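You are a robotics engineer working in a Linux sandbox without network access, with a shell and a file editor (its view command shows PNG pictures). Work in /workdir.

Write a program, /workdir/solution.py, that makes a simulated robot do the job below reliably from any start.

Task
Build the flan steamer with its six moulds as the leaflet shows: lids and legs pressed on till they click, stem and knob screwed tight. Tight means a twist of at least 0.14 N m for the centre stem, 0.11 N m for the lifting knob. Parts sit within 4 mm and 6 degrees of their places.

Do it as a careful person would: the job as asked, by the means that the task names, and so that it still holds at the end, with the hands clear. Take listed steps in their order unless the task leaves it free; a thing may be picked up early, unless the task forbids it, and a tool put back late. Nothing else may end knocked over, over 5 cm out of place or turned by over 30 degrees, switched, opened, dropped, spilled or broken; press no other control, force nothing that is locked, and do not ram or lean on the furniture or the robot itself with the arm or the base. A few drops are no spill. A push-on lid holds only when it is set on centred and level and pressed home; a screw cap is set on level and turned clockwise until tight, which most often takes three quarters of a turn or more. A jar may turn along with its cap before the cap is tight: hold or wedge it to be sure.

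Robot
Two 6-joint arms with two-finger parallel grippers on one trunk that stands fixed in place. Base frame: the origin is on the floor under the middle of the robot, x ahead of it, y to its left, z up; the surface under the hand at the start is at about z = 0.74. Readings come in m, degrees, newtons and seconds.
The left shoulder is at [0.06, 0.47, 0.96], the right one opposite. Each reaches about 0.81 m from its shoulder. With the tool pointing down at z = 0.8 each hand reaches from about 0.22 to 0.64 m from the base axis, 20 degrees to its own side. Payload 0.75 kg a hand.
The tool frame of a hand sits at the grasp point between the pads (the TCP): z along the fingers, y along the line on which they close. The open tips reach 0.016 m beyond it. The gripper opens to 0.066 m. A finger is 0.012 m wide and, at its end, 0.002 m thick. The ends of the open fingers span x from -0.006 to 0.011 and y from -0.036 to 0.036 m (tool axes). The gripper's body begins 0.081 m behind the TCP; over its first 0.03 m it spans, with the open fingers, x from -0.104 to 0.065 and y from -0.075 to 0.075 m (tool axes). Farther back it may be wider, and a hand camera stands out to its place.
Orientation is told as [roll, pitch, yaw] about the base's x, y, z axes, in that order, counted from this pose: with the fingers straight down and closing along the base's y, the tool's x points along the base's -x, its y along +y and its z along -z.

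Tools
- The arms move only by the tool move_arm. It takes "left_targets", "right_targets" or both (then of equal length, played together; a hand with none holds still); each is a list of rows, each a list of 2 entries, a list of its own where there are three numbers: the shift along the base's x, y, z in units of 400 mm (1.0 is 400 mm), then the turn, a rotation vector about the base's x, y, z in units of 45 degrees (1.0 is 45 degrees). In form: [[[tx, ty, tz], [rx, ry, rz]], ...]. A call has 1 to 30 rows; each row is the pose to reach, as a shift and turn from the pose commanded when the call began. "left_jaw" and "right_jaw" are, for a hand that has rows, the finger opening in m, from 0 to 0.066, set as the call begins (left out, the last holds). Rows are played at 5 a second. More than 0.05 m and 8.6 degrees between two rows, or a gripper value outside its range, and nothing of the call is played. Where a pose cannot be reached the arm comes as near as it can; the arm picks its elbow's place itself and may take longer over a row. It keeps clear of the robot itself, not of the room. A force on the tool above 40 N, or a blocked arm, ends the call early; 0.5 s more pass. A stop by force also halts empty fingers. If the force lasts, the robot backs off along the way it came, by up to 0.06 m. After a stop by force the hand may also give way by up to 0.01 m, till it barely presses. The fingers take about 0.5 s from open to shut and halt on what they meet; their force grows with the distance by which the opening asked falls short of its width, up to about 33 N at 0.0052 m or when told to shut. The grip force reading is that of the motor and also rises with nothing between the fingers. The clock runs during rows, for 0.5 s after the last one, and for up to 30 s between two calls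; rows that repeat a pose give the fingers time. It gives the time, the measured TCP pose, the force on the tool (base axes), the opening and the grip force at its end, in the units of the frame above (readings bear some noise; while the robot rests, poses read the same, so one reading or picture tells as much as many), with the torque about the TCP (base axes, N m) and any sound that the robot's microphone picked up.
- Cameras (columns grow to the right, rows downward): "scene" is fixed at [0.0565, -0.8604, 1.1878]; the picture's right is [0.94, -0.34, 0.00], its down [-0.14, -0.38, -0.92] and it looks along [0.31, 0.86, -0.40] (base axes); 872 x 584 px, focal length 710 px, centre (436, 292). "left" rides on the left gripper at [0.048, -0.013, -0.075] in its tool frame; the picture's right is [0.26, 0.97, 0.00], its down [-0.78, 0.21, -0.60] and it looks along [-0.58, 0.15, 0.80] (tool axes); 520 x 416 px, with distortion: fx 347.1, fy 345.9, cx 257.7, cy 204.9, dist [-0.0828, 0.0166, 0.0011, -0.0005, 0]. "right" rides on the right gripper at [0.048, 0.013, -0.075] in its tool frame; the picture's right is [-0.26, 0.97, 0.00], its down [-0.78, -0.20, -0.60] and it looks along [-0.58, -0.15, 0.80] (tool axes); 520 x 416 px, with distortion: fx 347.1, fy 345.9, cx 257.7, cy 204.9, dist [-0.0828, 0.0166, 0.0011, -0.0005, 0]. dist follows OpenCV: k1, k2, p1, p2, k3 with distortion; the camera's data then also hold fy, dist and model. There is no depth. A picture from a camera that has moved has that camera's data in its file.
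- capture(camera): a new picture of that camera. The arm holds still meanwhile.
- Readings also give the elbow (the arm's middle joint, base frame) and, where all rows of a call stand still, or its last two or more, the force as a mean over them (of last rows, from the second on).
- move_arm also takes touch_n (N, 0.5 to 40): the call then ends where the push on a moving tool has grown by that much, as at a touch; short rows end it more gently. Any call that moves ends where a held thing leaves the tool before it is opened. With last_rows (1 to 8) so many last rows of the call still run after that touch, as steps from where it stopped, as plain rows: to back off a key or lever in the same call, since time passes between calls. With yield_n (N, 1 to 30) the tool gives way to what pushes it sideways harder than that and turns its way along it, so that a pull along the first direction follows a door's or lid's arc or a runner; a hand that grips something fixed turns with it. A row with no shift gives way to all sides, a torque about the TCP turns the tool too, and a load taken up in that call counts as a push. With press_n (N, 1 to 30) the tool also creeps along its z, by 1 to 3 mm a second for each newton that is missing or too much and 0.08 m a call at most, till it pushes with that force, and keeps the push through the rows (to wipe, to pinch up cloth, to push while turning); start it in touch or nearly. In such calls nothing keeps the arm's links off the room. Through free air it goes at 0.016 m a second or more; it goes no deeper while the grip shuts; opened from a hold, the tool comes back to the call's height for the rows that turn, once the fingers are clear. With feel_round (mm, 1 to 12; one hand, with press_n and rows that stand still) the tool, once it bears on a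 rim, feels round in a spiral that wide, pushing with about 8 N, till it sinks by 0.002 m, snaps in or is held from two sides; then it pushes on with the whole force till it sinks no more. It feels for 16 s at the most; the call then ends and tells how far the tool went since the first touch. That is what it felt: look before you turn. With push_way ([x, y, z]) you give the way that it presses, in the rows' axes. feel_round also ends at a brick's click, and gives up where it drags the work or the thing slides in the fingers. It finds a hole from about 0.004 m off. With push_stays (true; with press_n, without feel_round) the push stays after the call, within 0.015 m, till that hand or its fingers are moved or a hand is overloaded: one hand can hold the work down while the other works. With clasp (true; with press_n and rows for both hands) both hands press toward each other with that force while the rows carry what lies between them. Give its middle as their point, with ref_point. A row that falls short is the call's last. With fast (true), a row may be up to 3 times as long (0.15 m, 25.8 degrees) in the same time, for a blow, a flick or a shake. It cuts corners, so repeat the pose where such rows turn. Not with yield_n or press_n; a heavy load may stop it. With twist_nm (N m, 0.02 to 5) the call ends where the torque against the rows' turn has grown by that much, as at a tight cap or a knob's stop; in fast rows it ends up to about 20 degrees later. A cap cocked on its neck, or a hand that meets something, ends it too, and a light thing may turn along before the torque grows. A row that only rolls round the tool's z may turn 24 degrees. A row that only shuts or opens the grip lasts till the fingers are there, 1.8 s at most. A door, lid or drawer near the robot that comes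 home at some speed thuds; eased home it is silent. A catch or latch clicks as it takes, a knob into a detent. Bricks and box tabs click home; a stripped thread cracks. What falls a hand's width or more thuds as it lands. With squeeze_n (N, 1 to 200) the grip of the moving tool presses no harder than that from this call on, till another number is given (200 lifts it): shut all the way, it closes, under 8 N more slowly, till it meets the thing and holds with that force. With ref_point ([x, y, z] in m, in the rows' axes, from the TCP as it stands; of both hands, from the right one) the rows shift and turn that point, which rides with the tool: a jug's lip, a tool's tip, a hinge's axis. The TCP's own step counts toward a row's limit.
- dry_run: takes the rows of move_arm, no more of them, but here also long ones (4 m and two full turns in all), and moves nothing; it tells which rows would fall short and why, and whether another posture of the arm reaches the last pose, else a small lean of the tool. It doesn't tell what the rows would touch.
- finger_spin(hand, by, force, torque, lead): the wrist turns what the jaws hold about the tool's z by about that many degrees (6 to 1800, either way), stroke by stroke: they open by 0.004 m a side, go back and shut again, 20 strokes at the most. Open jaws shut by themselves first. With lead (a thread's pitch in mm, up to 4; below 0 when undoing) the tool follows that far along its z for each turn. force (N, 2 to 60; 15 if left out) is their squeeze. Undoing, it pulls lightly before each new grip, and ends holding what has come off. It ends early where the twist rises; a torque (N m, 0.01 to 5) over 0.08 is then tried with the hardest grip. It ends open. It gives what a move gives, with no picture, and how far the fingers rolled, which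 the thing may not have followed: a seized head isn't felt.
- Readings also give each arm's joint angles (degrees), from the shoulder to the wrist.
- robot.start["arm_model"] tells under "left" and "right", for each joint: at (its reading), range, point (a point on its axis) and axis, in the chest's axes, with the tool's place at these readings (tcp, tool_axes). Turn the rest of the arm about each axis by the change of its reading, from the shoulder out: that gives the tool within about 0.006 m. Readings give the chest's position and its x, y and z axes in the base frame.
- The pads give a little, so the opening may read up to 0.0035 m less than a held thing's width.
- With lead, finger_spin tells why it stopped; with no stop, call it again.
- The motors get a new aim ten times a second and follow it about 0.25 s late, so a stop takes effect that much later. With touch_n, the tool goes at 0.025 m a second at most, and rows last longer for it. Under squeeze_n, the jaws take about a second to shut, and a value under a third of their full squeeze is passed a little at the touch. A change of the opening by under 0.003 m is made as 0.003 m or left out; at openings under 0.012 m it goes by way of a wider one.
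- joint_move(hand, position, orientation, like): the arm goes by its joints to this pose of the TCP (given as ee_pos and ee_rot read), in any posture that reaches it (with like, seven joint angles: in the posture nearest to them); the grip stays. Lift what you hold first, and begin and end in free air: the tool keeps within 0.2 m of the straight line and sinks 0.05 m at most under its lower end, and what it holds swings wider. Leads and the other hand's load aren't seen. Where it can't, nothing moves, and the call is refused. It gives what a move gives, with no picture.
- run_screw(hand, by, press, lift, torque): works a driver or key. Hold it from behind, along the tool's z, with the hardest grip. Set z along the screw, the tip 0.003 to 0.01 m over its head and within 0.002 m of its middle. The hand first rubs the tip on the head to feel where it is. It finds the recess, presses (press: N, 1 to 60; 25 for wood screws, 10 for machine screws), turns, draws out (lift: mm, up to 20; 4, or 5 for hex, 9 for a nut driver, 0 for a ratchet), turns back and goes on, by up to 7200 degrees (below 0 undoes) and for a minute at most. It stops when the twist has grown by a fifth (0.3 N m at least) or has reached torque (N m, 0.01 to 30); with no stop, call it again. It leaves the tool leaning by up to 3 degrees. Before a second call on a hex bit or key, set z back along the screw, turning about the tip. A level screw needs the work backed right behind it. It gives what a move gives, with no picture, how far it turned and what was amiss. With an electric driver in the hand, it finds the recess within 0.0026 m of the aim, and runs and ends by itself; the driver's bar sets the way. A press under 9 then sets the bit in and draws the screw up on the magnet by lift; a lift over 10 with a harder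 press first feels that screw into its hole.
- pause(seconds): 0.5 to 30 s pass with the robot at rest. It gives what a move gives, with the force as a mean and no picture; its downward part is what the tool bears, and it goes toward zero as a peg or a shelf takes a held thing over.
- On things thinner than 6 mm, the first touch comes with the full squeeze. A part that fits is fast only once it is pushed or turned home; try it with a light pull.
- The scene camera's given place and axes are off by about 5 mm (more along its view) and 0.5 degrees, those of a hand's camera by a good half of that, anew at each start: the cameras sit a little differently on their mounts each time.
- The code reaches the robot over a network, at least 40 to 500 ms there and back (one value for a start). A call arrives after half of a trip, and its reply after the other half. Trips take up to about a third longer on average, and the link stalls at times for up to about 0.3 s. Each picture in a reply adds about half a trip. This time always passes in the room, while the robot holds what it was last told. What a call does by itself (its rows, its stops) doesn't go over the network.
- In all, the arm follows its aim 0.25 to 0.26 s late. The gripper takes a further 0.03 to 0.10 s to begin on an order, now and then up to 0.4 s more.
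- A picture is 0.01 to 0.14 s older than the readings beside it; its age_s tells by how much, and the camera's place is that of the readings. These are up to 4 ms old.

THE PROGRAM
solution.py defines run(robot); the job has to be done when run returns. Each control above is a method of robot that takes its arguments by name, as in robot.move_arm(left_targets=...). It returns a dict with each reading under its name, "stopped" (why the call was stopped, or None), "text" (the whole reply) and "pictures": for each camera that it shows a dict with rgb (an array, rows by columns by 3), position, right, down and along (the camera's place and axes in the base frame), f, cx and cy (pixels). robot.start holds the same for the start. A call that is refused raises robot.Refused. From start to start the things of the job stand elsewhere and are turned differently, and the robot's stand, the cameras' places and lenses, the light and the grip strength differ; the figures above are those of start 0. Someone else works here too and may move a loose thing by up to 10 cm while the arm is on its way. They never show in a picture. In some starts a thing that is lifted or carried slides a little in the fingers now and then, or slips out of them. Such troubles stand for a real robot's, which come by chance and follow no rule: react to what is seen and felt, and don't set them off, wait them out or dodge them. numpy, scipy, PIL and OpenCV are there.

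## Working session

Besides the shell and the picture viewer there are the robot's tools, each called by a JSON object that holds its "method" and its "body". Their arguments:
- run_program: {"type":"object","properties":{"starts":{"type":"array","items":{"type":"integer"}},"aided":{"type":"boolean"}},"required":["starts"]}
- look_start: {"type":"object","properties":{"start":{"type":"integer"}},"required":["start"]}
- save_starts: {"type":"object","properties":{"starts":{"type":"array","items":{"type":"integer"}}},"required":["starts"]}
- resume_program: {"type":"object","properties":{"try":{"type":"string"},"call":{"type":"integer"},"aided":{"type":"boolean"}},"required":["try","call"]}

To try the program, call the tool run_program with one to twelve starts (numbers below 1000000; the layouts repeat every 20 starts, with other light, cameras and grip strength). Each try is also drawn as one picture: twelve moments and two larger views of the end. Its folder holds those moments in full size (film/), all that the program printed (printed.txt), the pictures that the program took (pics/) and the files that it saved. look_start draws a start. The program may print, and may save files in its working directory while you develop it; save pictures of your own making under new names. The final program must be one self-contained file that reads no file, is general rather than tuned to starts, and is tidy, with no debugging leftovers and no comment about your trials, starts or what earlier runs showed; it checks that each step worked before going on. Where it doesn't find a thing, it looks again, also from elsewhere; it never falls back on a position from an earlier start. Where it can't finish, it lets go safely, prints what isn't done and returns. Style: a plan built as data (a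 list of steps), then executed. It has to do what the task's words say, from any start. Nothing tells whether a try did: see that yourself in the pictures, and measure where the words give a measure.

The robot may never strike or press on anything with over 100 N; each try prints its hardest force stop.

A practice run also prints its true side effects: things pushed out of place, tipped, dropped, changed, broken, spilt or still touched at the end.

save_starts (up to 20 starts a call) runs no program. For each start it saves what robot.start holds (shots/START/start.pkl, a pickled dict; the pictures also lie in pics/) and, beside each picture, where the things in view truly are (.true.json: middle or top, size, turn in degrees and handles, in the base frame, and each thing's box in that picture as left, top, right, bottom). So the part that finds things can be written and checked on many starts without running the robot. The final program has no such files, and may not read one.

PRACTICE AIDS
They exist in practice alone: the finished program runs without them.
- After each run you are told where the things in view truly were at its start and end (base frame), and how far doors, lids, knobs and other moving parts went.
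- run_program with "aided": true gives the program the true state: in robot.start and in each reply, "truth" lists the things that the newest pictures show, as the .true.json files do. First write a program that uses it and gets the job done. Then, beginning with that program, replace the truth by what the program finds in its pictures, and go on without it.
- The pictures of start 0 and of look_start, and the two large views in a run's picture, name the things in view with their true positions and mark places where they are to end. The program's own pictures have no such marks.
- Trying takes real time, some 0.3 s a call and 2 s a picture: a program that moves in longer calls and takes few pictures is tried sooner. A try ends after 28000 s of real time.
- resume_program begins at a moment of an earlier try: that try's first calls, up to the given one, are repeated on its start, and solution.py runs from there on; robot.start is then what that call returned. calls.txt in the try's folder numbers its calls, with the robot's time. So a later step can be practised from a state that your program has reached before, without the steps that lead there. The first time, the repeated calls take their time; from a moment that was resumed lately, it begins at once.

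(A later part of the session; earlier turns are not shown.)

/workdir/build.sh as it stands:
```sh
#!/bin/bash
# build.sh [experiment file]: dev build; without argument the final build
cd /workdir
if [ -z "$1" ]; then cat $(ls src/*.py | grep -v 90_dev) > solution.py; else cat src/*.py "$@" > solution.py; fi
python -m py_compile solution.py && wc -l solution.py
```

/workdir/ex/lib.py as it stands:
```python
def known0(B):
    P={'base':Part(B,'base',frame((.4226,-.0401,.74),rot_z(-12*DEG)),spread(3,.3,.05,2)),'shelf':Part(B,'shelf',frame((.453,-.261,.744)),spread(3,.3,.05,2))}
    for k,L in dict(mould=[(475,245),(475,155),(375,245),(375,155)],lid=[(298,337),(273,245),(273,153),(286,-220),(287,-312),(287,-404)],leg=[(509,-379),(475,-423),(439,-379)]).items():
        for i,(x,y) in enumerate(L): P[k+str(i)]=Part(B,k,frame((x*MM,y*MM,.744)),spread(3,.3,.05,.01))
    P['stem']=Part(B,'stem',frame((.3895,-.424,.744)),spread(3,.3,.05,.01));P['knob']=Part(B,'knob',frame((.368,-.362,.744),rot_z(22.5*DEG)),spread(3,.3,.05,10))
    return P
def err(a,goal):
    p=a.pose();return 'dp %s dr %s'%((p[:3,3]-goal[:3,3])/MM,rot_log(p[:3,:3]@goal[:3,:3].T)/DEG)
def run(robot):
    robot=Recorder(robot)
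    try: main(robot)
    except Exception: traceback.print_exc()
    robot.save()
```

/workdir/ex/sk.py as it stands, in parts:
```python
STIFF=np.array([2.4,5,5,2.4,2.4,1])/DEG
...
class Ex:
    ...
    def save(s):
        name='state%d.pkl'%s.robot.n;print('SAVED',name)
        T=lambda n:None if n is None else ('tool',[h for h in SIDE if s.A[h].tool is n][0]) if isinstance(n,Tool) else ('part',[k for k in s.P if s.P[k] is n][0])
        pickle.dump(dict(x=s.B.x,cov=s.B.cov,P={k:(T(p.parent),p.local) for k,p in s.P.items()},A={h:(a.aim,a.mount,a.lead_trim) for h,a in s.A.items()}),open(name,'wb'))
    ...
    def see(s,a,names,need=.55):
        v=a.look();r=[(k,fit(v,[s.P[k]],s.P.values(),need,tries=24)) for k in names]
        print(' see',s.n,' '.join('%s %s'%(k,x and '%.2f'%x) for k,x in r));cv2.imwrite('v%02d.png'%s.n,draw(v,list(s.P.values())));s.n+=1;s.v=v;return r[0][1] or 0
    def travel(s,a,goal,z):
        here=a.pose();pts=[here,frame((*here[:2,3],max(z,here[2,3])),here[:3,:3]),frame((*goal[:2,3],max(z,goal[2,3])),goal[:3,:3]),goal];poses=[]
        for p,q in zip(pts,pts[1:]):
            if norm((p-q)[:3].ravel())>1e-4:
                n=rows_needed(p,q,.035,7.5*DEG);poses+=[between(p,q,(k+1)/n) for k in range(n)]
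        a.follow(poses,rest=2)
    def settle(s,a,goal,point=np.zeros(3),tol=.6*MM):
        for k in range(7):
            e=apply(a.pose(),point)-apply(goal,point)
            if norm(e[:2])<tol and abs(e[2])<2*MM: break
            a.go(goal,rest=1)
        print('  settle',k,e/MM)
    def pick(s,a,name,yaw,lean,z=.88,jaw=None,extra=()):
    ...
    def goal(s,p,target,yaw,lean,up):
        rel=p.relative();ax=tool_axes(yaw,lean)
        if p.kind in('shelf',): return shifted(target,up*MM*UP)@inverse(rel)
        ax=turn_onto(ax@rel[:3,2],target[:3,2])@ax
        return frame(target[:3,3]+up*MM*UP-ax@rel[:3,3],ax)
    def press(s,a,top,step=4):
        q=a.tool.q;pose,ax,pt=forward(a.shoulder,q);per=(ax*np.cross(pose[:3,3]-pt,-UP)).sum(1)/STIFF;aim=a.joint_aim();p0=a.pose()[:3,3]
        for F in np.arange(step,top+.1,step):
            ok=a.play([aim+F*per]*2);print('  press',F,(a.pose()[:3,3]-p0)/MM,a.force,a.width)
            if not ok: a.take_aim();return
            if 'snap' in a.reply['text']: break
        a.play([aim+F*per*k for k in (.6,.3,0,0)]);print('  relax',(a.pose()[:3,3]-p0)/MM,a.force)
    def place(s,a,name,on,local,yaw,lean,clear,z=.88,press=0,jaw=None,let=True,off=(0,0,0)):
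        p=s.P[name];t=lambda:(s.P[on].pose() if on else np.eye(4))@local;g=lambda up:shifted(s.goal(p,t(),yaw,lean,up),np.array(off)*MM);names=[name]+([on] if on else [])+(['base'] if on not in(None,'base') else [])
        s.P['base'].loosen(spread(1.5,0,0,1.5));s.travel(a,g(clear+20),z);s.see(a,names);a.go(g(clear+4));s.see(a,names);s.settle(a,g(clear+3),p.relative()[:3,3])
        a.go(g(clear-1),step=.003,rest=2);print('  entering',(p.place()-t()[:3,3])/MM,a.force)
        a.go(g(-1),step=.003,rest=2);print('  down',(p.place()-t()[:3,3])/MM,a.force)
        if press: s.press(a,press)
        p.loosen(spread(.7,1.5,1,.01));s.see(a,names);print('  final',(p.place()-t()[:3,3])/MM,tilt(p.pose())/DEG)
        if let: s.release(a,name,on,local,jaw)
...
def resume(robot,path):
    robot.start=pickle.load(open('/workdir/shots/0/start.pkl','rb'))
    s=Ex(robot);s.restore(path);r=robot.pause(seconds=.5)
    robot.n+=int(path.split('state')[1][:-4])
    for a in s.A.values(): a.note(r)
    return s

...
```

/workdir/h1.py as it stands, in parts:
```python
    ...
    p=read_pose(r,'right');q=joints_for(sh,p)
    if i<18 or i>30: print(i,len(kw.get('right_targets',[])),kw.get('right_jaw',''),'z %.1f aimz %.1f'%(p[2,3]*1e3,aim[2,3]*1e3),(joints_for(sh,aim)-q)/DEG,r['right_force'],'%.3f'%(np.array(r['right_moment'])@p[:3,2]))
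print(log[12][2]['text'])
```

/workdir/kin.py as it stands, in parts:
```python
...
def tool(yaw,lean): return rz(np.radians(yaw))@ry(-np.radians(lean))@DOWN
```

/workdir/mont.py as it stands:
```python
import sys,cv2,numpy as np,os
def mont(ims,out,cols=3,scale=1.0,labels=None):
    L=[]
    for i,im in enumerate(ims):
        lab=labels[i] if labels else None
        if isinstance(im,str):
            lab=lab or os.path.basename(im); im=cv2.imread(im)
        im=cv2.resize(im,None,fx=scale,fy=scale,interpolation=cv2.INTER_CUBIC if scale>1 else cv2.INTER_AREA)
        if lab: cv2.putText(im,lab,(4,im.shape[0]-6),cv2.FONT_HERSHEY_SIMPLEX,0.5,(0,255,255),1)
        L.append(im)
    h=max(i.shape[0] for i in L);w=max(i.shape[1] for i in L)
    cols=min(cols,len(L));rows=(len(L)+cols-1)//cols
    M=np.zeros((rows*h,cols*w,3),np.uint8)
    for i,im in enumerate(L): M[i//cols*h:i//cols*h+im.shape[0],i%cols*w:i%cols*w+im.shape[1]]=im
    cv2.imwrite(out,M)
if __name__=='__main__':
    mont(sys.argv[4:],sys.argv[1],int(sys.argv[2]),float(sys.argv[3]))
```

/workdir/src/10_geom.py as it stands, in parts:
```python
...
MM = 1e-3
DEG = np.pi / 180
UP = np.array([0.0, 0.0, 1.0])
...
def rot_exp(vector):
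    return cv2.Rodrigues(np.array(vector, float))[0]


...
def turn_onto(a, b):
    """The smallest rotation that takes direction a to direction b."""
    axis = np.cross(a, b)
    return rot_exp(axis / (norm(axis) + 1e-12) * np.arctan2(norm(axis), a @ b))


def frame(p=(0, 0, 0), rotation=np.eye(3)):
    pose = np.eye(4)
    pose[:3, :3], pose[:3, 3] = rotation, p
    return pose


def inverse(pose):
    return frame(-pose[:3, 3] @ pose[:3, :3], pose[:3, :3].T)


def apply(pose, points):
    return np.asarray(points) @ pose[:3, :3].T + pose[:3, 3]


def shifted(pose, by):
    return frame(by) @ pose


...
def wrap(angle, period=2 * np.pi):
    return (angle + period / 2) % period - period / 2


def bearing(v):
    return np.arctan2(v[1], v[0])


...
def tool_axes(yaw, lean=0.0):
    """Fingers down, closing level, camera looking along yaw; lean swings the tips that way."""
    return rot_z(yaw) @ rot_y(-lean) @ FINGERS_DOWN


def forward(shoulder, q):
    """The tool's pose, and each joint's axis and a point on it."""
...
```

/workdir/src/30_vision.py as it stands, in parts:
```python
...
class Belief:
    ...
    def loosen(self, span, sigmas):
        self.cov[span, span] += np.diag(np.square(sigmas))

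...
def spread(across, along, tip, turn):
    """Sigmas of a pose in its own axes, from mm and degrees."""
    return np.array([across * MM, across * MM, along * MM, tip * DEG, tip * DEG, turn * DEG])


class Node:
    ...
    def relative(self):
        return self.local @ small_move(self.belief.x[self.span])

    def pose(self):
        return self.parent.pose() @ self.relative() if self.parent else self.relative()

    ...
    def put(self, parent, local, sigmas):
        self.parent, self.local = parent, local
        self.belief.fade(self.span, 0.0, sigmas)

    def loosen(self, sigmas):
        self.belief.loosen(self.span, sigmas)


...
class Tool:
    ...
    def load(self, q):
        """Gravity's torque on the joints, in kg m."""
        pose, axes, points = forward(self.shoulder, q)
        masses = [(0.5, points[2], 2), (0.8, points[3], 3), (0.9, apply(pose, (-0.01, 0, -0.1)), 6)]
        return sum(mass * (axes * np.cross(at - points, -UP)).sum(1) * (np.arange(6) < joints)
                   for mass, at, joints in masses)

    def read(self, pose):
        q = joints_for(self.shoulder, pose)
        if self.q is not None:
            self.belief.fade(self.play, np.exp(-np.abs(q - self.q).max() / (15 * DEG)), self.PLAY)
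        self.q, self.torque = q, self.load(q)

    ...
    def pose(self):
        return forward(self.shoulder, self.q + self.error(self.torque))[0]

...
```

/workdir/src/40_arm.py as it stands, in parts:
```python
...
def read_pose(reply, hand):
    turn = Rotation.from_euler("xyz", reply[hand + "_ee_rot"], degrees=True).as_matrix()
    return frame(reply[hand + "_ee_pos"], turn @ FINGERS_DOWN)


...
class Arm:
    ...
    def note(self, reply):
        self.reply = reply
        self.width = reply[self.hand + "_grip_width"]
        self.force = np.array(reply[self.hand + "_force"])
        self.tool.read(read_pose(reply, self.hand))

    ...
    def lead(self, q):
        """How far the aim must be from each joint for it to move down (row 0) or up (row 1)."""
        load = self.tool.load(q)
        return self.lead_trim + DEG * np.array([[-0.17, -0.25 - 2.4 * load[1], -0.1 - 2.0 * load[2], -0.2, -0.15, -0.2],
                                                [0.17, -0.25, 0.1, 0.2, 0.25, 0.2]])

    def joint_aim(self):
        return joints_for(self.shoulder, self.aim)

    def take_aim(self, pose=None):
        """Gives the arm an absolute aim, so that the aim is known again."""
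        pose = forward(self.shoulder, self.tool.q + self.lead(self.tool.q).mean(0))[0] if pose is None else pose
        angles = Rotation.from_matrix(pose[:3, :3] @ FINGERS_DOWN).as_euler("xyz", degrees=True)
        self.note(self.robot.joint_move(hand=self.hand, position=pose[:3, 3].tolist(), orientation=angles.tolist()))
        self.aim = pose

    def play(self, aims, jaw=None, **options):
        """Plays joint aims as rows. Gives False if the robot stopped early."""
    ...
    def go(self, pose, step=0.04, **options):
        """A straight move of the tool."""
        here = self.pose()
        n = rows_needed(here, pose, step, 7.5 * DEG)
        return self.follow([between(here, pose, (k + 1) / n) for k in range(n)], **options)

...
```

```bash
cd /workdir
cat > ex/e7.py <<'E'
def bear(a,F):
    q=a.tool.q;pose,ax,pt=forward(a.shoulder,q);per=(ax*np.cross(pose[:3,3]-pt,-UP)).sum(1)/STIFF;a.lead_trim*=0
    low,high=a.lead(q);mid=(low+high)/2
    return q+mid+np.clip(F*per*3,low-mid,high-mid)+F*per
def screw(s,R,p,F,strokes):
    P=s.P;e=np.array([0,0,0,0,0,1.])
    for stroke in range(strokes):
        n=0;aim=bear(R,F);R.play([aim]*2)
        while aim[5]<150*DEG:
            aim=aim+e*16*DEG;ok=R.play([aim]*3);n+=1;m=np.array(R.reply['right_moment'])@read_pose(R.reply,'right')[:3,2]
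            print(stroke,'q6 %.1f lag %.2f z %.2f m %.3f'%(R.tool.q[5]/DEG,(aim[5]-R.tool.q[5])/DEG,R.pose()[2,3]/MM,m),R.force,R.width)
            if n%5==0 or m<-.12:
                P['base'].loosen(spread(1,0,0,8));s.see(R,['shelf']);print('base',P['base'].place()/MM,bearing(P['base'].pose()[:,0])/DEG)
            hard=hard+1 if (n>1 or stroke) and m<-.12 else 0
            if not ok or hard>=6 or m<-.5: return
        aim=bear(R,0);R.play([aim]*2);R.play([aim]*2,jaw=.04);w=p.pose();p.put(P['base'],inverse(P['base'].pose())@w,spread(.5,2,.5,0))
        R.play([aim+e*(k*DEG-aim[5]) for k in np.linspace(aim[5]/DEG,-150,40)]);aim[5]=-150*DEG
        s.see(R,['shelf',[k for k in P if P[k] is p][0]]);print(p.relative()[:3,3]/MM);s.save()
        R.play([aim]*3,jaw=0)
def main(robot):
    s=resume(robot,'/workdir/runs/016_start0/state433.pkl');L,R=s.A['left'],s.A['right'];P=s.P
    screw(s,R,P['stem'],9,5)
    R.play([bear(R,0)]*2);R.play([bear(R,0)]*2,jaw=.04);P['stem'].loosen(spread(.5,2,.5,0));s.see(R,['shelf','stem']);print(P['stem'].relative()[:3,3]/MM);s.save()
E
./build.sh ex/lib.py ex/sk.py ex/e7.py
```

```text
1063 solution.py
```

{"method": "resume_program", "body": {"try": "016_start0", "call": 433, "aided": true}}

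```text
start 0: the program ran to its end; ended at 707 s after 50 calls; force stops 0; side effects: none; picture: runs/017_start0/film.png
truly, at the start (base frame, m): steamer base middle [0.423, -0.04, 0.753], turned -102.0 degrees; pudding mould middle [0.644, 0.351, 0.761], turned 42.0 degrees; pudding mould middle [0.475, 0.245, 0.765], turned -90.0 degrees; pudding mould middle [0.475, 0.155, 0.765], turned -90.0 degrees; pudding mould middle [0.342, 0.427, 0.761], turned 44.0 degrees; pudding mould middle [0.375, 0.245, 0.765], turned -90.0 degrees; pudding mould middle [0.375, 0.155, 0.765], turned -90.0 degrees; steamer shelf middle [0.453, -0.261, 0.756], turned -90.0 degrees; mould lid middle [0.298, 0.337, 0.755], turned -13.0 degrees; mould lid middle [0.273, 0.245, 0.755], turned -90.0 degrees; mould lid middle [0.273, 0.153, 0.755], turned -90.0 degrees; mould lid middle [0.286, -0.22, 0.755], turned -90.0 degrees; mould lid middle [0.287, -0.312, 0.755], turned -90.0 degrees; mould lid middle [0.287, -0.404, 0.755], turned -90.0 degrees; shelf leg middle [0.509, -0.379, 0.782], turned -90.0 degrees; shelf leg middle [0.475, -0.423, 0.782], turned -90.0 degrees
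truly, at the end (base frame, m): steamer base middle [0.301, -0.014, 0.753], turned -125.0 degrees; pudding mould middle [0.644, 0.351, 0.761], turned 42.0 degrees; pudding mould middle [0.475, 0.245, 0.765], turned -90.0 degrees; pudding mould middle [0.475, 0.155, 0.765], turned -90.0 degrees; pudding mould middle [0.342, 0.427, 0.761], turned 44.0 degrees; pudding mould middle [0.375, 0.245, 0.765], turned -90.0 degrees; pudding mould middle [0.348, 0.008, 0.774], turned -127.0 degrees; steamer shelf middle [0.3, -0.014, 0.833], turned -124.0 degrees; mould lid middle [0.298, 0.337, 0.755], turned -13.0 degrees; mould lid middle [0.348, 0.008, 0.8], turned -127.0 degrees; mould lid middle [0.273, 0.153, 0.755], turned -90.0 degrees; mould lid middle [0.286, -0.22, 0.755], turned -90.0 degrees; mould lid middle [0.286, -0.312, 0.755], turned -90.0 degrees; mould lid middle [0.287, -0.404, 0.755], turned -90.0 degrees; shelf leg middle [0.357, -0.053, 0.792], turned 179.0 degrees; shelf leg middle [0.307, 0.053, 0.792], turned -162.0 degrees
.43 z 902.70 m -0.053 [ 1.3  2.7 12.5] 0.0226
0 q6 -118.3 lag 0.39 z 902.61 m -0.039 [ 3.   5.4 15.9] 0.0226
0 q6 -102.5 lag 0.51 z 902.40 m -0.049 [ 2.3  3.2 16.9] 0.0226
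0 q6 -86.6 lag 0.63 z 902.29 m -0.042 [ 2.5  3.8 17. ] 0.0226
0 q6 -70.5 lag 0.54 z 902.18 m -0.085 [ 1.2  3.4 16.9] 0.0226
 see 0 shelf 0.80
base [297.58 -19.21 740.8 ] -19.49347730651723
0 q6 -54.5 lag 0.55 z 902.05 m -0.078 [ 1.1  2.4 17.9] 0.0225
0 q6 -38.7 lag 0.73 z 901.87 m -0.048 [-2.4 -3.5 16.8] 0.0225
0 q6 -22.3 lag 0.34 z 901.86 m -0.020 [-2.1 -3.  16.7] 0.0225
0 q6 -6.7 lag 0.74 z 901.52 m -0.088 [-2.4 -1.1 15.5] 0.0225
0 q6 9.5 lag 0.52 z 901.56 m -0.060 [-1.7  1.  15.9] 0.0225
 see 1 shelf 0.79
base [297.48 -18.67 740.8 ] -19.49989508959569
0 q6 25.7 lag 0.37 z 901.55 m -0.023 [-4.1 -4.5 11.7] 0.0224
0 q6 41.8 lag 0.27 z 901.65 m -0.030 [-2.1 -0.9 13. ] 0.0224
0 q6 57.5 lag 0.55 z 901.54 m -0.081 [-2.6 -0.6 12. ] 0.0224
0 q6 73.5 lag 0.61 z 901.35 m -0.087 [-0.3  5.3 13.5] 0.0224
0 q6 89.6 lag 0.50 z 901.45 m -0.064 [-0.4  4.   9.9] 0.0224
 see 2 shelf 0.84
base [297.74 -18.72 740.8 ] -19.60954774311588
0 q6 105.5 lag 0.52 z 901.42 m -0.050 [-2.2  0.  10. ] 0.0224
0 q6 121.6 lag 0.47 z 901.27 m -0.042 [-1.4  0.8  9.3] 0.0224
0 q6 137.8 lag 0.23 z 901.18 m -0.037 [ 2.7  7.9 12.8] 0.0224
0 q6 153.4 lag 0.64 z 901.07 m -0.038 [ 2.5  7.  13.3] 0.0224
 see 3 shelf 0.78 stem 0.69
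[ 0.17  0.32 14.89]
SAVED state462.pkl
1 q6 -134.5 lag 0.58 z 902.36 m -0.081 [-0.3  0.9 13.7] 0.0225
1 q6 -118.5 lag 0.61 z 902.19 m -0.059 [ 2.8  5.8 17.8] 0.0225
1 q6 -102.3 lag 0.40 z 902.07 m -0.078 [ 0.1  2.7 15.3] 0.0225
1 q6 -86.4 lag 0.43 z 901.76 m -0.086 [-2.3 -3.8 11.3] 0.0225
1 q6 -70.8 lag 0.89 z 901.63 m -0.110 [ 1.3 -0.3 15.9] 0.0225
 see 4 shelf 0.79
base [296.66 -18.58 740.79] -19.552423975635026
1 q6 -55.0 lag 1.10 z 901.09 m -0.225 [ 1.5  2.7 17.6] 0.0224
 see 5 shelf 0.80
base [296.29 -18.39 740.79] -19.59646658196533
1 q6 -39.5 lag 1.57 z 900.80 m -0.276 [-0.6 -1.9 14.3] 0.0224
 see 6 shelf 0.74
base [296.2  -18.12 740.79] -19.613798597946726
1 q6 -22.9 lag 0.94 z 900.00 m -0.155 [ 0.7  0.2 17.6] 0.0224
 see 7 shelf 0.77
base [296.19 -17.2  740.8 ] -22.142370916010098
1 q6 -7.6 lag 1.66 z 899.84 m -0.339 [ 0.8  1.  17.2] 0.0218
 see 8 shelf 0.78
base [296.83 -15.31 740.81] -23.96492228863729
1 q6 7.8 lag 2.28 z 899.45 m -0.522 [-3.9 -7.2 11. ] 0.0215
 see 9 shelf 0.80
base [298.55 -15.   740.81] -34.159256039835356
 see 10 shelf 0.83 stem 0.69
[-0.09 -0.01 14.42]
SAVED state483.pkl
```

```bash
cd /workdir
python - <<'E'
import re
s=open('/workdir/ex/e7.py').read()
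s=s[:s.index('def main')].replace("jaw=.04);w=","jaw=.056);w=").replace("np.linspace(aim[5]/DEG,-150,40)]);aim[5]=-150*DEG","np.linspace(aim[5]/DEG,aim[5]/DEG-45*int((aim[5]/DEG+165)/45),40)]);aim[5]-=45*DEG*int((aim[5]/DEG+165)/45)").replace("hard>=6 or m<-.5","hard>=6 or m<-.3").replace("spread(.5,2,.5,0))\n","spread(.5,2,.5,5))\n")
s+='''
def main(robot):
    global PADP
    s=resume(robot,'/workdir/runs/017_start0/state483.pkl');L,R=s.A['left'],s.A['right'];P=s.P
    PADP=np.array([0,0,9*MM]);R.play([R.joint_aim()],jaw=.05)
    R.go(shifted(R.pose(),.07*UP));R.go(frame(R.pose()[:3,3],tool_axes(180*DEG)));R.go(frame(R.pose()[:3,3],tool_axes(90*DEG))) if 0 else 0
    q=R.joint_aim();R.play([np.r_[q[:5],k] for k in np.linspace(q[5],0,10)])
    s.travel(R,frame((.37,-.362,.85),tool_axes(20*DEG)),.96);s.see(R,['knob']);yaw=wrap(bearing(P['knob'].pose()[:,0]),45*DEG)+45*DEG;print(yaw/DEG)
    s.pick(R,'knob',yaw,0,z=.85)
    p=P['knob'];t=lambda z:P['stem'].pose()@frame((0,0,z*MM));g=lambda z:s.goal(p,t(z),130*DEG,0,0);names=['knob','shelf','stem']
    s.travel(R,g(185),.97);s.see(R,names);R.go(g(160));s.see(R,names);s.settle(R,g(158),p.relative()[:3,3]);s.see(R,names);s.save()
    for z in (152,148,145,142,139):
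        R.go(g(z),step=.004,rest=2,learn=False);print(z,(p.place()-t(z)[:3,3])/MM,R.force)
        if R.force[2]>9: break
    s.see(R,names)
    screw(s,R,p,9,7)
    R.play([bear(R,0)]*2);R.play([bear(R,0)]*2,jaw=.056);w=p.pose();p.put(P['stem'],inverse(P['stem'].pose())@w,spread(.5,2,.5,5));R.go(shifted(R.pose(),.03*UP));s.see(R,['shelf','knob']);print(p.relative()[:3,3]/MM);s.save()
'''
s=s.replace(";R.go(frame(R.pose()[:3,3],tool_axes(180*DEG)));R.go(frame(R.pose()[:3,3],tool_axes(90*DEG))) if 0 else 0","")
open('/workdir/ex/e8.py','w').write(s)
E
./build.sh ex/lib.py ex/sk.py ex/e8.py
```

```text
1076 solution.py
```

{"method": "resume_program", "body": {"try": "017_start0", "call": 483, "aided": true}}

```text
start 0: the program ran to its end; ended at 1099 s after 239 calls; force stops 0; side effects: none; picture: runs/018_start0/film.png
truly, at the start (base frame, m): steamer base middle [0.423, -0.04, 0.753], turned -102.0 degrees; pudding mould middle [0.644, 0.351, 0.761], turned 42.0 degrees; pudding mould middle [0.475, 0.245, 0.765], turned -90.0 degrees; pudding mould middle [0.475, 0.155, 0.765], turned -90.0 degrees; pudding mould middle [0.342, 0.427, 0.761], turned 44.0 degrees; pudding mould middle [0.375, 0.245, 0.765], turned -90.0 degrees; pudding mould middle [0.375, 0.155, 0.765], turned -90.0 degrees; steamer shelf middle [0.453, -0.261, 0.756], turned -90.0 degrees; mould lid middle [0.298, 0.337, 0.755], turned -13.0 degrees; mould lid middle [0.273, 0.245, 0.755], turned -90.0 degrees; mould lid middle [0.273, 0.153, 0.755], turned -90.0 degrees; mould lid middle [0.286, -0.22, 0.755], turned -90.0 degrees; mould lid middle [0.287, -0.312, 0.755], turned -90.0 degrees; mould lid middle [0.287, -0.404, 0.755], turned -90.0 degrees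; shelf leg middle [0.509, -0.379, 0.782], turned -90.0 degrees; shelf leg middle [0.475, -0.423, 0.782], turned -90.0 degrees
truly, at the end (base frame, m): steamer base middle [0.302, -0.025, 0.753], turned -132.0 degrees; pudding mould middle [0.644, 0.351, 0.761], turned 42.0 degrees; pudding mould middle [0.475, 0.245, 0.765], turned -90.0 degrees; pudding mould middle [0.475, 0.155, 0.765], turned -90.0 degrees; pudding mould middle [0.342, 0.427, 0.761], turned 44.0 degrees; pudding mould middle [0.375, 0.245, 0.765], turned -90.0 degrees; pudding mould middle [0.352, -0.009, 0.774], turned -134.0 degrees; steamer shelf middle [0.301, -0.025, 0.833], turned -132.0 degrees; mould lid middle [0.298, 0.337, 0.755], turned -13.0 degrees; mould lid middle [0.352, -0.009, 0.8], turned -134.0 degrees; mould lid middle [0.273, 0.153, 0.755], turned -90.0 degrees; mould lid middle [0.286, -0.22, 0.755], turned -90.0 degrees; mould lid middle [0.286, -0.312, 0.755], turned -90.0 degrees; mould lid middle [0.287, -0.404, 0.755], turned -90.0 degrees; shelf leg middle [0.353, -0.071, 0.792], turned 172.0 degrees; shelf leg middle [0.316, 0.041, 0.792], turned -169.0 degrees
.28 -21.19 740.78] -37.85513909127658
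5 q6 11.5 lag 0.38 z 933.11 m -0.030 [ 3.9  6.5 16.5] 0.0386
5 q6 27.3 lag 0.57 z 933.12 m -0.001 [ 0.5  0.3 11.9] 0.0386
5 q6 43.5 lag 0.39 z 933.05 m -0.037 [ 0.2  1.8 12.8] 0.0386
5 q6 59.6 lag 0.26 z 932.75 m -0.048 [ 3.3  7.2 16.5] 0.0385
5 q6 75.4 lag 0.44 z 932.66 m -0.076 [ 2.7  6.2 13.8] 0.0385
 see 34 shelf 0.80
base [299.54 -21.05 740.79] -37.84791051882243
5 q6 91.6 lag 0.28 z 932.43 m -0.030 [ 5.   8.8 12.5] 0.0385
5 q6 107.3 lag 0.52 z 932.28 m -0.073 [ 3.7  5.  12.9] 0.0385
5 q6 123.3 lag 0.56 z 932.28 m -0.060 [ 4.1  6.6 13.9] 0.0385
5 q6 139.5 lag 0.38 z 932.28 m -0.042 [ 2.1  2.1 11.3] 0.0385
5 q6 155.4 lag 0.49 z 931.71 m -0.042 [ 3.4  3.3 13.8] 0.0386
 see 35 shelf 0.82
base [300.43 -22.53 740.78] -39.436623484049015
 see 36 shelf 0.78 knob 0.79
[  0.3   -0.02 163.03]
SAVED state686.pkl
6 q6 -144.3 lag 0.61 z 932.25 m -0.057 [ 2.   5.7 16.8] 0.0386
6 q6 -128.5 lag 0.82 z 932.09 m -0.076 [ 2.5  5.9 15.6] 0.0386
6 q6 -112.4 lag 0.73 z 931.97 m -0.057 [ 2.9  5.6 15.9] 0.0386
6 q6 -96.3 lag 0.65 z 931.74 m -0.074 [ 0.9  0.6 11.4] 0.0385
6 q6 -80.2 lag 0.56 z 931.54 m -0.041 [ 0.8  2.5 13.6] 0.0385
 see 37 shelf 0.76
base [300.19 -23.39 740.77] -39.381096302899905
6 q6 -64.4 lag 0.74 z 931.44 m -0.039 [ 1.4  2.  12.9] 0.0385
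6 q6 -48.3 lag 0.62 z 931.22 m -0.020 [ 1.8  4.1 14.8] 0.0385
6 q6 -32.2 lag 0.51 z 931.00 m -0.058 [ 2.2  4.8 16.7] 0.0386
6 q6 -16.3 lag 0.65 z 930.97 m -0.026 [ 2.7  5.1 15. ] 0.0386
6 q6 -0.3 lag 0.65 z 930.85 m -0.010 [ 2.7  5.  15.9] 0.0386
 see 38 shelf 0.76
base [299.97 -23.76 740.77] -39.437018777338054
6 q6 15.6 lag 0.77 z 930.75 m -0.051 [ 0.4  0.2 11.9] 0.0386
6 q6 31.5 lag 0.85 z 930.75 m -0.020 [ 2.4  5.9 16.1] 0.0386
6 q6 47.4 lag 0.91 z 930.66 m -0.036 [ 0.7  5.6 14.7] 0.0386
6 q6 63.5 lag 0.88 z 930.47 m -0.053 [ 3.2  8.3 15.5] 0.0385
6 q6 79.5 lag 0.78 z 930.37 m -0.040 [ 4.1  8.  12.6] 0.0385
 see 39 shelf 0.78
base [299.97 -23.56 740.77] -39.50289967657708
6 q6 95.9 lag 0.48 z 930.42 m -0.041 [ 3.   6.5 12.9] 0.0385
6 q6 111.7 lag 0.64 z 930.52 m -0.078 [-0.1  0.3  9.9] 0.0385
6 q6 127.6 lag 0.76 z 930.41 m -0.050 [ 3.6  7.5 13.4] 0.0385
6 q6 143.4 lag 0.89 z 930.10 m -0.068 [ 0.2 -1.   9.1] 0.0385
6 q6 159.5 lag 0.84 z 929.61 m -0.036 [ 3.1  3.4 13.5] 0.0385
 see 40 shelf 0.54
base [299.97 -23.56 740.77] -39.50289967657708
 see 41 shelf 0.51 knob 0.78
[  0.54  -0.22 162.24]
SAVED state717.pkl
 see 42 shelf 0.80 knob 0.81
[ -0.55  -0.45 147.81]
SAVED state722.pkl
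```

```bash
cd /workdir; grep -v "^[0-9] q6" runs/018_start0/printed.txt | cut -c1-140 | head -48; grep "^[0-9] q6" runs/018_start0/printed.txt | awk 'NR%5==1' | cut -c1-90
```

```text
 see 0 knob 0.29
22.5
 see 1 knob 0.32
 see 2 knob 0.35
knob 0.63 knob 0.21 knob 0.22 knob 0.23 knob 0.37 knob 0.22 knob 0.63 refound [ 0.37 -0.36  0.75]
 see 3 knob 0.75
 see 4 knob 0.71
  settle 2 [0.35 0.18 0.1 ]
 see 5 knob 0.69
  at grasp dp [ 0.63 -0.72  0.07] dr [0.09 0.01 0.03]
  width 0.0385 33.0 [ 0.8 -0.4  6. ]
 see 6 knob 0.69
  held knob 0.0385 [ 0.21  0.4  -0.42  0.02  0.06 -0.1 ]
 see 7 knob 0.73 shelf 0.80 stem 0.47
 see 8 knob 0.72 shelf 0.79 stem 0.57
  settle 2 [-0.17  0.37  1.74]
 see 9 knob 0.73 shelf 0.81 stem 0.56
SAVED state512.pkl
152 [ 1.06 -0.92  0.66] [-2.6 -4.5  4.7]
148 [ 1.05 -0.73  4.56] [ 1.2  1.6 14.3]
 see 10 knob 0.75 shelf 0.78 stem 0.63
 see 11 shelf 0.79
base [299.07 -15.43 740.82] -34.213477249750134
 see 12 shelf 0.84
base [299.28 -15.4  740.82] -34.08705316354867
 see 13 shelf 0.80 knob 0.78
[  0.67   0.17 167.34]
SAVED state537.pkl
 see 14 shelf 0.77
base [299.47 -16.49 740.83] -34.615701436713586
 see 15 shelf 0.76
base [299.3  -16.63 740.83] -34.66642352733667
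 see 16 shelf 0.81
base [299.46 -16.38 740.83] -34.645378485112964
 see 17 shelf 0.84
base [299.69 -16.76 740.83] -34.70023127726059
 see 18 shelf 0.80 knob 0.84
[  0.48   0.24 166.51]
SAVED state568.pkl
 see 19 shelf 0.78
base [299.45 -17.23 740.82] -34.67018047536473
 see 20 shelf 0.76
base [299.16 -17.26 740.82] -34.754524032142164
 see 21 shelf 0.81
base [299.39 -16.95 740.82] -34.73585804296995
 see 22 shelf 0.86
base [299.76 -17.77 740.82] -35.41671838592056
 see 23 shelf 0.78 knob 0.79
0 q6 -55.7 lag 0.56 z 937.41 m -0.034 [ 4.3  7.6 17. ] 0.0385
0 q6 24.0 lag 0.88 z 937.11 m -0.041 [ 2.3  7.2 17.7] 0.0385
0 q6 104.5 lag 0.39 z 936.84 m -0.053 [ 3.2  6.4 14.7] 0.0385
1 q6 -131.3 lag 0.60 z 938.91 m -0.021 [ 1.8  3.5 13. ] 0.0385
1 q6 -51.5 lag 0.75 z 938.34 m -0.047 [ 1.7  4.7 15.5] 0.0385
1 q6 28.5 lag 0.81 z 937.78 m -0.071 [-2.7 -3.2  9.1] 0.0385
1 q6 108.7 lag 0.58 z 937.29 m -0.069 [-0.8 -1.3  8.9] 0.0385
2 q6 -127.1 lag 0.74 z 937.06 m -0.050 [ 4.1  8.6 17.2] 0.0385
2 q6 -46.9 lag 0.50 z 936.40 m -0.041 [ 1.6  3.1 14.4] 0.0386
2 q6 32.9 lag 0.68 z 935.91 m -0.057 [ 1.7  4.5 14.7] 0.0385
2 q6 113.2 lag 0.43 z 935.51 m -0.031 [ 4.6  8.3 13.4] 0.0385
3 q6 -122.7 lag 0.80 z 934.52 m -0.065 [ 3.1  6.1 15.9] 0.0385
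3 q6 -42.4 lag 0.56 z 933.91 m 0.010 [ 3.4  5.  15.8] 0.0386
3 q6 37.6 lag 0.49 z 933.65 m -0.037 [ 4.1  7.9 17.5] 0.0385
3 q6 117.6 lag 0.50 z 932.79 m -0.040 [ 5.4  8.8 15.1] 0.0385
4 q6 -73.2 lag 0.80 z 934.29 m -0.069 [ 0.8  2.6 13.9] 0.0385
4 q6 7.1 lag 0.50 z 933.75 m -0.037 [-0.8  0.6 11.2] 0.0386
4 q6 87.2 lag 0.45 z 933.20 m -0.048 [ 4.2  8.4 17.8] 0.0385
5 q6 -148.6 lag 0.48 z 934.44 m -0.038 [ 0.1  2.  13.3] 0.0386
5 q6 -68.8 lag 0.65 z 933.56 m -0.069 [ 5.   8.  16.9] 0.0385
5 q6 11.5 lag 0.38 z 933.11 m -0.030 [ 3.9  6.5 16.5] 0.0386
5 q6 91.6 lag 0.28 z 932.43 m -0.030 [ 5.   8.8 12.5] 0.0385
6 q6 -144.3 lag 0.61 z 932.25 m -0.057 [ 2.   5.7 16.8] 0.0386
6 q6 -64.4 lag 0.74 z 931.44 m -0.039 [ 1.4  2.  12.9] 0.0385
6 q6 15.6 lag 0.77 z 930.75 m -0.051 [ 0.4  0.2 11.9] 0.0386
6 q6 95.9 lag 0.48 z 930.42 m -0.041 [ 3.   6.5 12.9] 0.0385
```

```bash
cd /workdir; python mont.py tmp/m.png 3 0.8 runs/018_start0/v0[3-9].png runs/018_start0/v41.png runs/018_start0/v42.png
```

```text
(no output)
```

View /workdir/tmp/m.png

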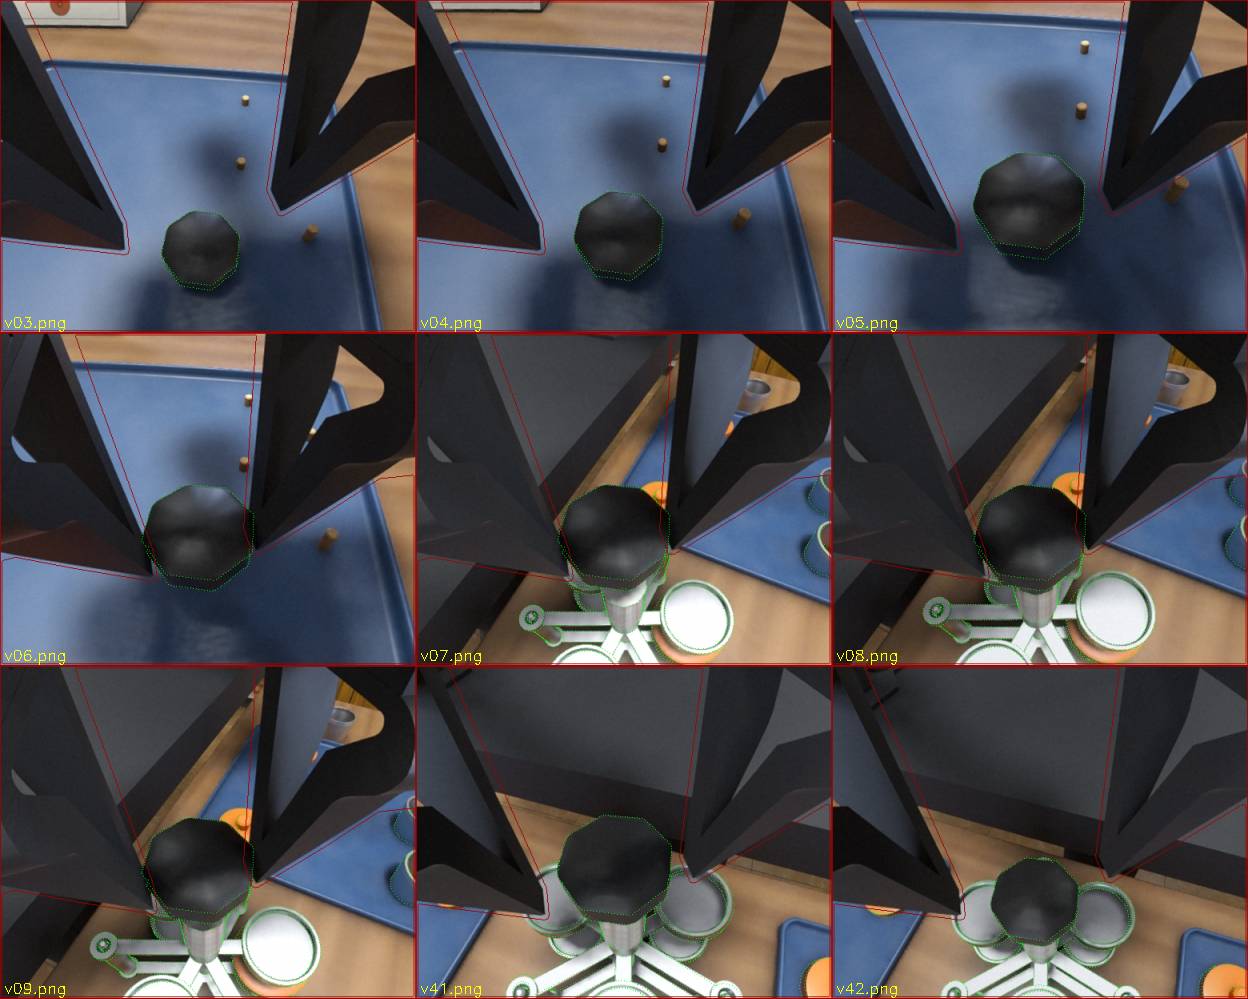

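```bash
cd /workdir
python - <<'E'
s=open('/workdir/ex/e7.py').read()
s=s[:s.index('def screw')]+'''
def roll(a,by,step,rest=0,**kw):
    n=int(np.ceil(abs(by)/step));z=a.aim[:3,2];ks=[by*(k+1)/n for k in range(n)]+[by]*rest
    a.note(a.robot.move_arm(right_targets=[[[0,0,0],(z*k/45).tolist()] for k in ks],**kw));a.aim=frame(a.aim[:3,3],rot_exp(z*by*DEG)@a.aim[:3,:3])
    m=np.array(a.reply['right_moment'])@read_pose(a.reply,'right')[:3,2];print('t',a.reply['t'],'q6 %.1f z %.2f m %.3f'%(a.tool.q[5]/DEG,a.pose()[2,3]/MM,m),a.force,a.width)
    return m
def main(robot):
    s=resume(robot,'/workdir/runs/018_start0/state722.pkl');L,R=s.A['left'],s.A['right'];P=s.P;p=P['knob']
    roll(R,-315,23);ax=R.pose()[:3,:3];ax=turn_onto(ax[:,2],-UP)@ax
    g=lambda up:frame(apply(p.pose(),(0,0,(20+up)*MM))-ax@(0,0,9*MM),ax)
    s.see(R,['shelf','knob']);s.settle(R,g(20));R.go(g(0),step=.008)
    for k in range(7):
        R.play([bear(R,0)]*3,jaw=0);R.play([bear(R,9)]*2);q0=R.tool.q[5]
        roll(R,315,15,twist_nm=.1)
        if R.reply['stopped']:
            R.take_aim();R.play([bear(R,9)]*2)
            for j in range(12):
                m=roll(R,6,6,2);P['base'].loosen(spread(1,0,0,4));s.see(R,['shelf']);print('base',bearing(P['base'].pose()[:,0])/DEG)
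                if m<-.33: break
            break
        R.play([bear(R,0)]*2);R.play([bear(R,0)]*2,jaw=.056);roll(R,-315,23)
    R.play([bear(R,0)]*2);R.play([bear(R,0)]*2,jaw=.056);p.loosen(spread(.5,4,.5,25));R.go(shifted(R.pose(),.03*UP));s.see(R,['shelf','knob']);print(p.relative()[:3,3]/MM);s.save()
'''
open('/workdir/ex/e9.py','w').write(s)
E
./build.sh ex/lib.py ex/sk.py ex/e9.py
```

```text
1066 solution.py
```

{"method": "resume_program", "body": {"try": "018_start0", "call": 722, "aided": true}}

```text
start 0: the program ran to its end; ended at 1139 s after 23 calls; force stops 0; side effects: none; picture: runs/019_start0/film.png
truly, at the start (base frame, m): steamer base middle [0.423, -0.04, 0.753], turned -102.0 degrees; pudding mould middle [0.644, 0.351, 0.761], turned 42.0 degrees; pudding mould middle [0.475, 0.245, 0.765], turned -90.0 degrees; pudding mould middle [0.475, 0.155, 0.765], turned -90.0 degrees; pudding mould middle [0.342, 0.427, 0.761], turned 44.0 degrees; pudding mould middle [0.375, 0.245, 0.765], turned -90.0 degrees; pudding mould middle [0.375, 0.155, 0.765], turned -90.0 degrees; steamer shelf middle [0.453, -0.261, 0.756], turned -90.0 degrees; mould lid middle [0.298, 0.337, 0.755], turned -13.0 degrees; mould lid middle [0.273, 0.245, 0.755], turned -90.0 degrees; mould lid middle [0.273, 0.153, 0.755], turned -90.0 degrees; mould lid middle [0.286, -0.22, 0.755], turned -90.0 degrees; mould lid middle [0.287, -0.312, 0.755], turned -90.0 degrees; mould lid middle [0.287, -0.404, 0.755], turned -90.0 degrees; shelf leg middle [0.509, -0.379, 0.782], turned -90.0 degrees; shelf leg middle [0.475, -0.423, 0.782], turned -90.0 degrees
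truly, at the end (base frame, m): steamer base middle [0.302, -0.025, 0.753], turned -132.0 degrees; pudding mould middle [0.644, 0.351, 0.761], turned 42.0 degrees; pudding mould middle [0.475, 0.245, 0.765], turned -90.0 degrees; pudding mould middle [0.475, 0.155, 0.765], turned -90.0 degrees; pudding mould middle [0.342, 0.427, 0.761], turned 44.0 degrees; pudding mould middle [0.375, 0.245, 0.765], turned -90.0 degrees; pudding mould middle [0.352, -0.009, 0.774], turned -134.0 degrees; steamer shelf middle [0.301, -0.025, 0.833], turned -132.0 degrees; mould lid middle [0.298, 0.337, 0.755], turned -13.0 degrees; mould lid middle [0.352, -0.009, 0.8], turned -134.0 degrees; mould lid middle [0.273, 0.153, 0.755], turned -90.0 degrees; mould lid middle [0.286, -0.22, 0.755], turned -90.0 degrees; mould lid middle [0.286, -0.312, 0.755], turned -90.0 degrees; mould lid middle [0.287, -0.404, 0.755], turned -90.0 degrees; shelf leg middle [0.353, -0.071, 0.792], turned 172.0 degrees; shelf leg middle [0.316, 0.041, 0.792], turned -169.0 degrees
  #724 move_arm   right hand out of reach, approached as far as the arm can: row 1 (row 1: joint 6 at its end (1 is at the shoulder); short by 0.001 m and 4.0 degrees)
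t 1101.1 q6 -174.9 z 965.08 m 0.006 [-1.6 -2.3 -3.9] 0.0556
 see 0 shelf 0.81 knob 0.79
  #726 move_arm   right hand out of reach, approached as far as the arm can: row 1 (row 1: joint 6 at its end (1 is at the shoulder); short by 0.003 m and 7.0 degrees)
  settle 6 [ 0.33  2.45 13.02]
t 1121.3 q6 138.7 z 972.49 m -0.017 [ 5.7 10.8  2.1] 0.0
t 1127.2 q6 -174.6 z 1022.74 m -0.010 [ 6.3 11.9  2.6] 0.056
t 1134.7 q6 138.5 z 1050.59 m -0.004 [ 6.  13.1  4.8] 0.0
  #745 move_arm   right hand out of reach, approached as far as the arm can: row 4 (row 4: the arm is stretched; short by 0.002 m and 11.0 degrees)
Traceback (most recent call last):
  File "solution.py", line 955, in run
    try: main(robot)
         ~~~~^^^^^^^
  File "solution.py", line 1065, in main
    R.play([bear(R,0)]*2);R.play([bear(R,0)]*2,jaw=.056);roll(R,-315,23)
                                                         ~~~~^^^^^^^^^^^
  File "solution.py", line 1048, in roll
    a.note(a.robot.move_arm(right_targets=[[[0,0,0],(z*k/45).tolist()] for k in ks],**kw));a.aim=frame(a.aim[:3,3],rot_exp(z*by*DEG)@a.aim[:3,:3])
    ~~~~~~^^^^^^^^^^^^^^^^^^^^^^^^^^^^^^^^^^^^^^^^^^^^^^^^^^^^^^^^^^^^^^^^^^^^^^^^^^^^^^^^
  File "solution.py", line 727, in note
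    self.tool.read(read_pose(reply, self.hand))
    ~~~~~~~~~~~~~~^^^^^^^^^^^^^^^^^^^^^^^^^^^^^
  File "solution.py", line 443, in read
    self.belief.fade(self.play, np.exp(-np.abs(q - self.q).max() / (15 * DEG)), self.PLAY)
                                               ~~^~~~~~~~
TypeError: unsupported operand type(s) for -: 'NoneType' and 'float'
```

```bash
cd /workdir
sed -i 's/    roll(R,-315,23);ax=/    roll(R,-270,23);ax=/' ex/e9.py; ./build.sh ex/lib.py ex/sk.py ex/e9.py
```

```text
1066 solution.py
```

{"method": "resume_program", "body": {"try": "018_start0", "call": 722, "aided": true}}

```text
start 0: the program ran to its end; ended at 1209 s after 57 calls; force stops 0; side effects: none; picture: runs/020_start0/film.png
truly, at the start (base frame, m): steamer base middle [0.423, -0.04, 0.753], turned -102.0 degrees; pudding mould middle [0.644, 0.351, 0.761], turned 42.0 degrees; pudding mould middle [0.475, 0.245, 0.765], turned -90.0 degrees; pudding mould middle [0.475, 0.155, 0.765], turned -90.0 degrees; pudding mould middle [0.342, 0.427, 0.761], turned 44.0 degrees; pudding mould middle [0.375, 0.245, 0.765], turned -90.0 degrees; pudding mould middle [0.375, 0.155, 0.765], turned -90.0 degrees; steamer shelf middle [0.453, -0.261, 0.756], turned -90.0 degrees; mould lid middle [0.298, 0.337, 0.755], turned -13.0 degrees; mould lid middle [0.273, 0.245, 0.755], turned -90.0 degrees; mould lid middle [0.273, 0.153, 0.755], turned -90.0 degrees; mould lid middle [0.286, -0.22, 0.755], turned -90.0 degrees; mould lid middle [0.287, -0.312, 0.755], turned -90.0 degrees; mould lid middle [0.287, -0.404, 0.755], turned -90.0 degrees; shelf leg middle [0.509, -0.379, 0.782], turned -90.0 degrees; shelf leg middle [0.475, -0.423, 0.782], turned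 -90.0 degrees
truly, at the end (base frame, m): steamer base middle [0.306, -0.029, 0.753], turned -131.0 degrees; pudding mould middle [0.644, 0.351, 0.761], turned 42.0 degrees; pudding mould middle [0.475, 0.245, 0.765], turned -90.0 degrees; pudding mould middle [0.475, 0.155, 0.765], turned -90.0 degrees; pudding mould middle [0.342, 0.427, 0.761], turned 44.0 degrees; pudding mould middle [0.375, 0.245, 0.765], turned -90.0 degrees; pudding mould middle [0.356, -0.013, 0.774], turned -133.0 degrees; steamer shelf middle [0.305, -0.029, 0.833], turned -131.0 degrees; mould lid middle [0.298, 0.337, 0.755], turned -13.0 degrees; mould lid middle [0.356, -0.013, 0.8], turned -133.0 degrees; mould lid middle [0.273, 0.153, 0.755], turned -90.0 degrees; mould lid middle [0.286, -0.22, 0.755], turned -90.0 degrees; mould lid middle [0.286, -0.312, 0.755], turned -90.0 degrees; mould lid middle [0.287, -0.404, 0.755], turned -90.0 degrees; shelf leg middle [0.357, -0.074, 0.792], turned 173.0 degrees; shelf leg middle [0.319, 0.037, 0.792], turned -168.0 degrees
  #724 move_arm   right hand out of reach, approached as far as the arm can: row 1 (row 1: joint 6 at its end (1 is at the shoulder); short by 0.001 m and 4.0 degrees)
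t 1101.1 q6 -174.9 z 965.18 m 0.066 [-1.6 -2.8 -4.6] 0.0556
 see 0 shelf 0.81 knob 0.80
  #726 move_arm   right hand out of reach, approached as far as the arm can: row 1 (row 1: joint 6 at its end (1 is at the shoulder); short by 0.002 m and 8.0 degrees)
  settle 6 [-0.69  2.14 12.69]
t 1121.2 q6 139.3 z 971.92 m -0.008 [4.2 7.5 0.6] 0.0
t 1127.1 q6 -174.6 z 1023.09 m 0.001 [ 5.9 11.2  4.3] 0.056
t 1134.8 q6 138.6 z 1054.03 m 0.001 [ 6.  12.8  4.7] 0.0
  #745 move_arm   right hand out of reach, approached as far as the arm can: row 4 (row 4: the arm is stretched; short by 0.002 m and 15.0 degrees)
t 1138.8 q6 61.4 z 1131.03 m -0.005 [-3.4 -7.  -4.3] 0.0561
  #746 move_arm   right hand out of reach, approached as far as the arm can: row 2 (row 2: the arm is stretched; short by 0.005 m and 8.0 degrees)
  #748 move_arm   right hand out of reach, approached as far as the arm can: row 9 (row 9: joint 6 at its end (1 is at the shoulder); short by 0.002 m and 4.0 degrees)
t 1144.3 q6 174.0 z 1093.82 m -0.104 [ 6.1 13.2  6.2] 0.0
  #749 move_arm   right hand out of reach, approached as far as the arm can: row 1 (row 1: joint 6 at its end (1 is at the shoulder); short by 0.001 m and 8.0 degrees)
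t 1150.6 q6 -139.6 z 1092.72 m 0.059 [ 6.8 14.   6.9] 0.0561
t 1158.0 q6 174.1 z 1068.25 m -0.100 [ 3.3  4.6 -0.4] 0.0
t 1163.9 q6 -142.4 z 1067.02 m -0.004 [ 7.7 15.8  6.9] 0.056
t 1171.6 q6 169.9 z 1041.43 m -0.010 [ 1.3  1.5 -1. ] 0.0
t 1177.4 q6 -146.7 z 1039.13 m 0.019 [ 6.9 14.   6.3] 0.0555
t 1185.2 q6 165.5 z 1012.13 m -0.002 [ 3.2  6.  -0.2] 0.0
t 1191.3 q6 -151.6 z 1010.73 m 0.041 [ 6.9 15.   4.2] 0.0557
t 1198.9 q6 161.0 z 984.36 m -0.005 [ 1.4  1.2 -2.9] 0.0
t 1204.8 q6 -155.4 z 984.44 m -0.007 [ 6.5 13.2  2.4] 0.0563
 see 1 shelf 0.44 knob 0.79
[ -1.32   0.13 148.05]
SAVED state779.pkl
```

```bash
cd /workdir; python - <<'E'
import pickle
s,log=pickle.load(open('/workdir/runs/018_start0/rec.pkl','rb'))
print([r['right_joint angles'] for n,k,r in log if n=='move_arm'][-1])
E
sed -i 's/    roll(R,-270,23);ax=/    ax=/' ex/e9.py; ./build.sh ex/lib.py ex/sk.py ex/e9.py
```

```text
[61.0, 30.8, 0.0, 63.9, 1.4, 84.8, -156.2]
1066 solution.py
```

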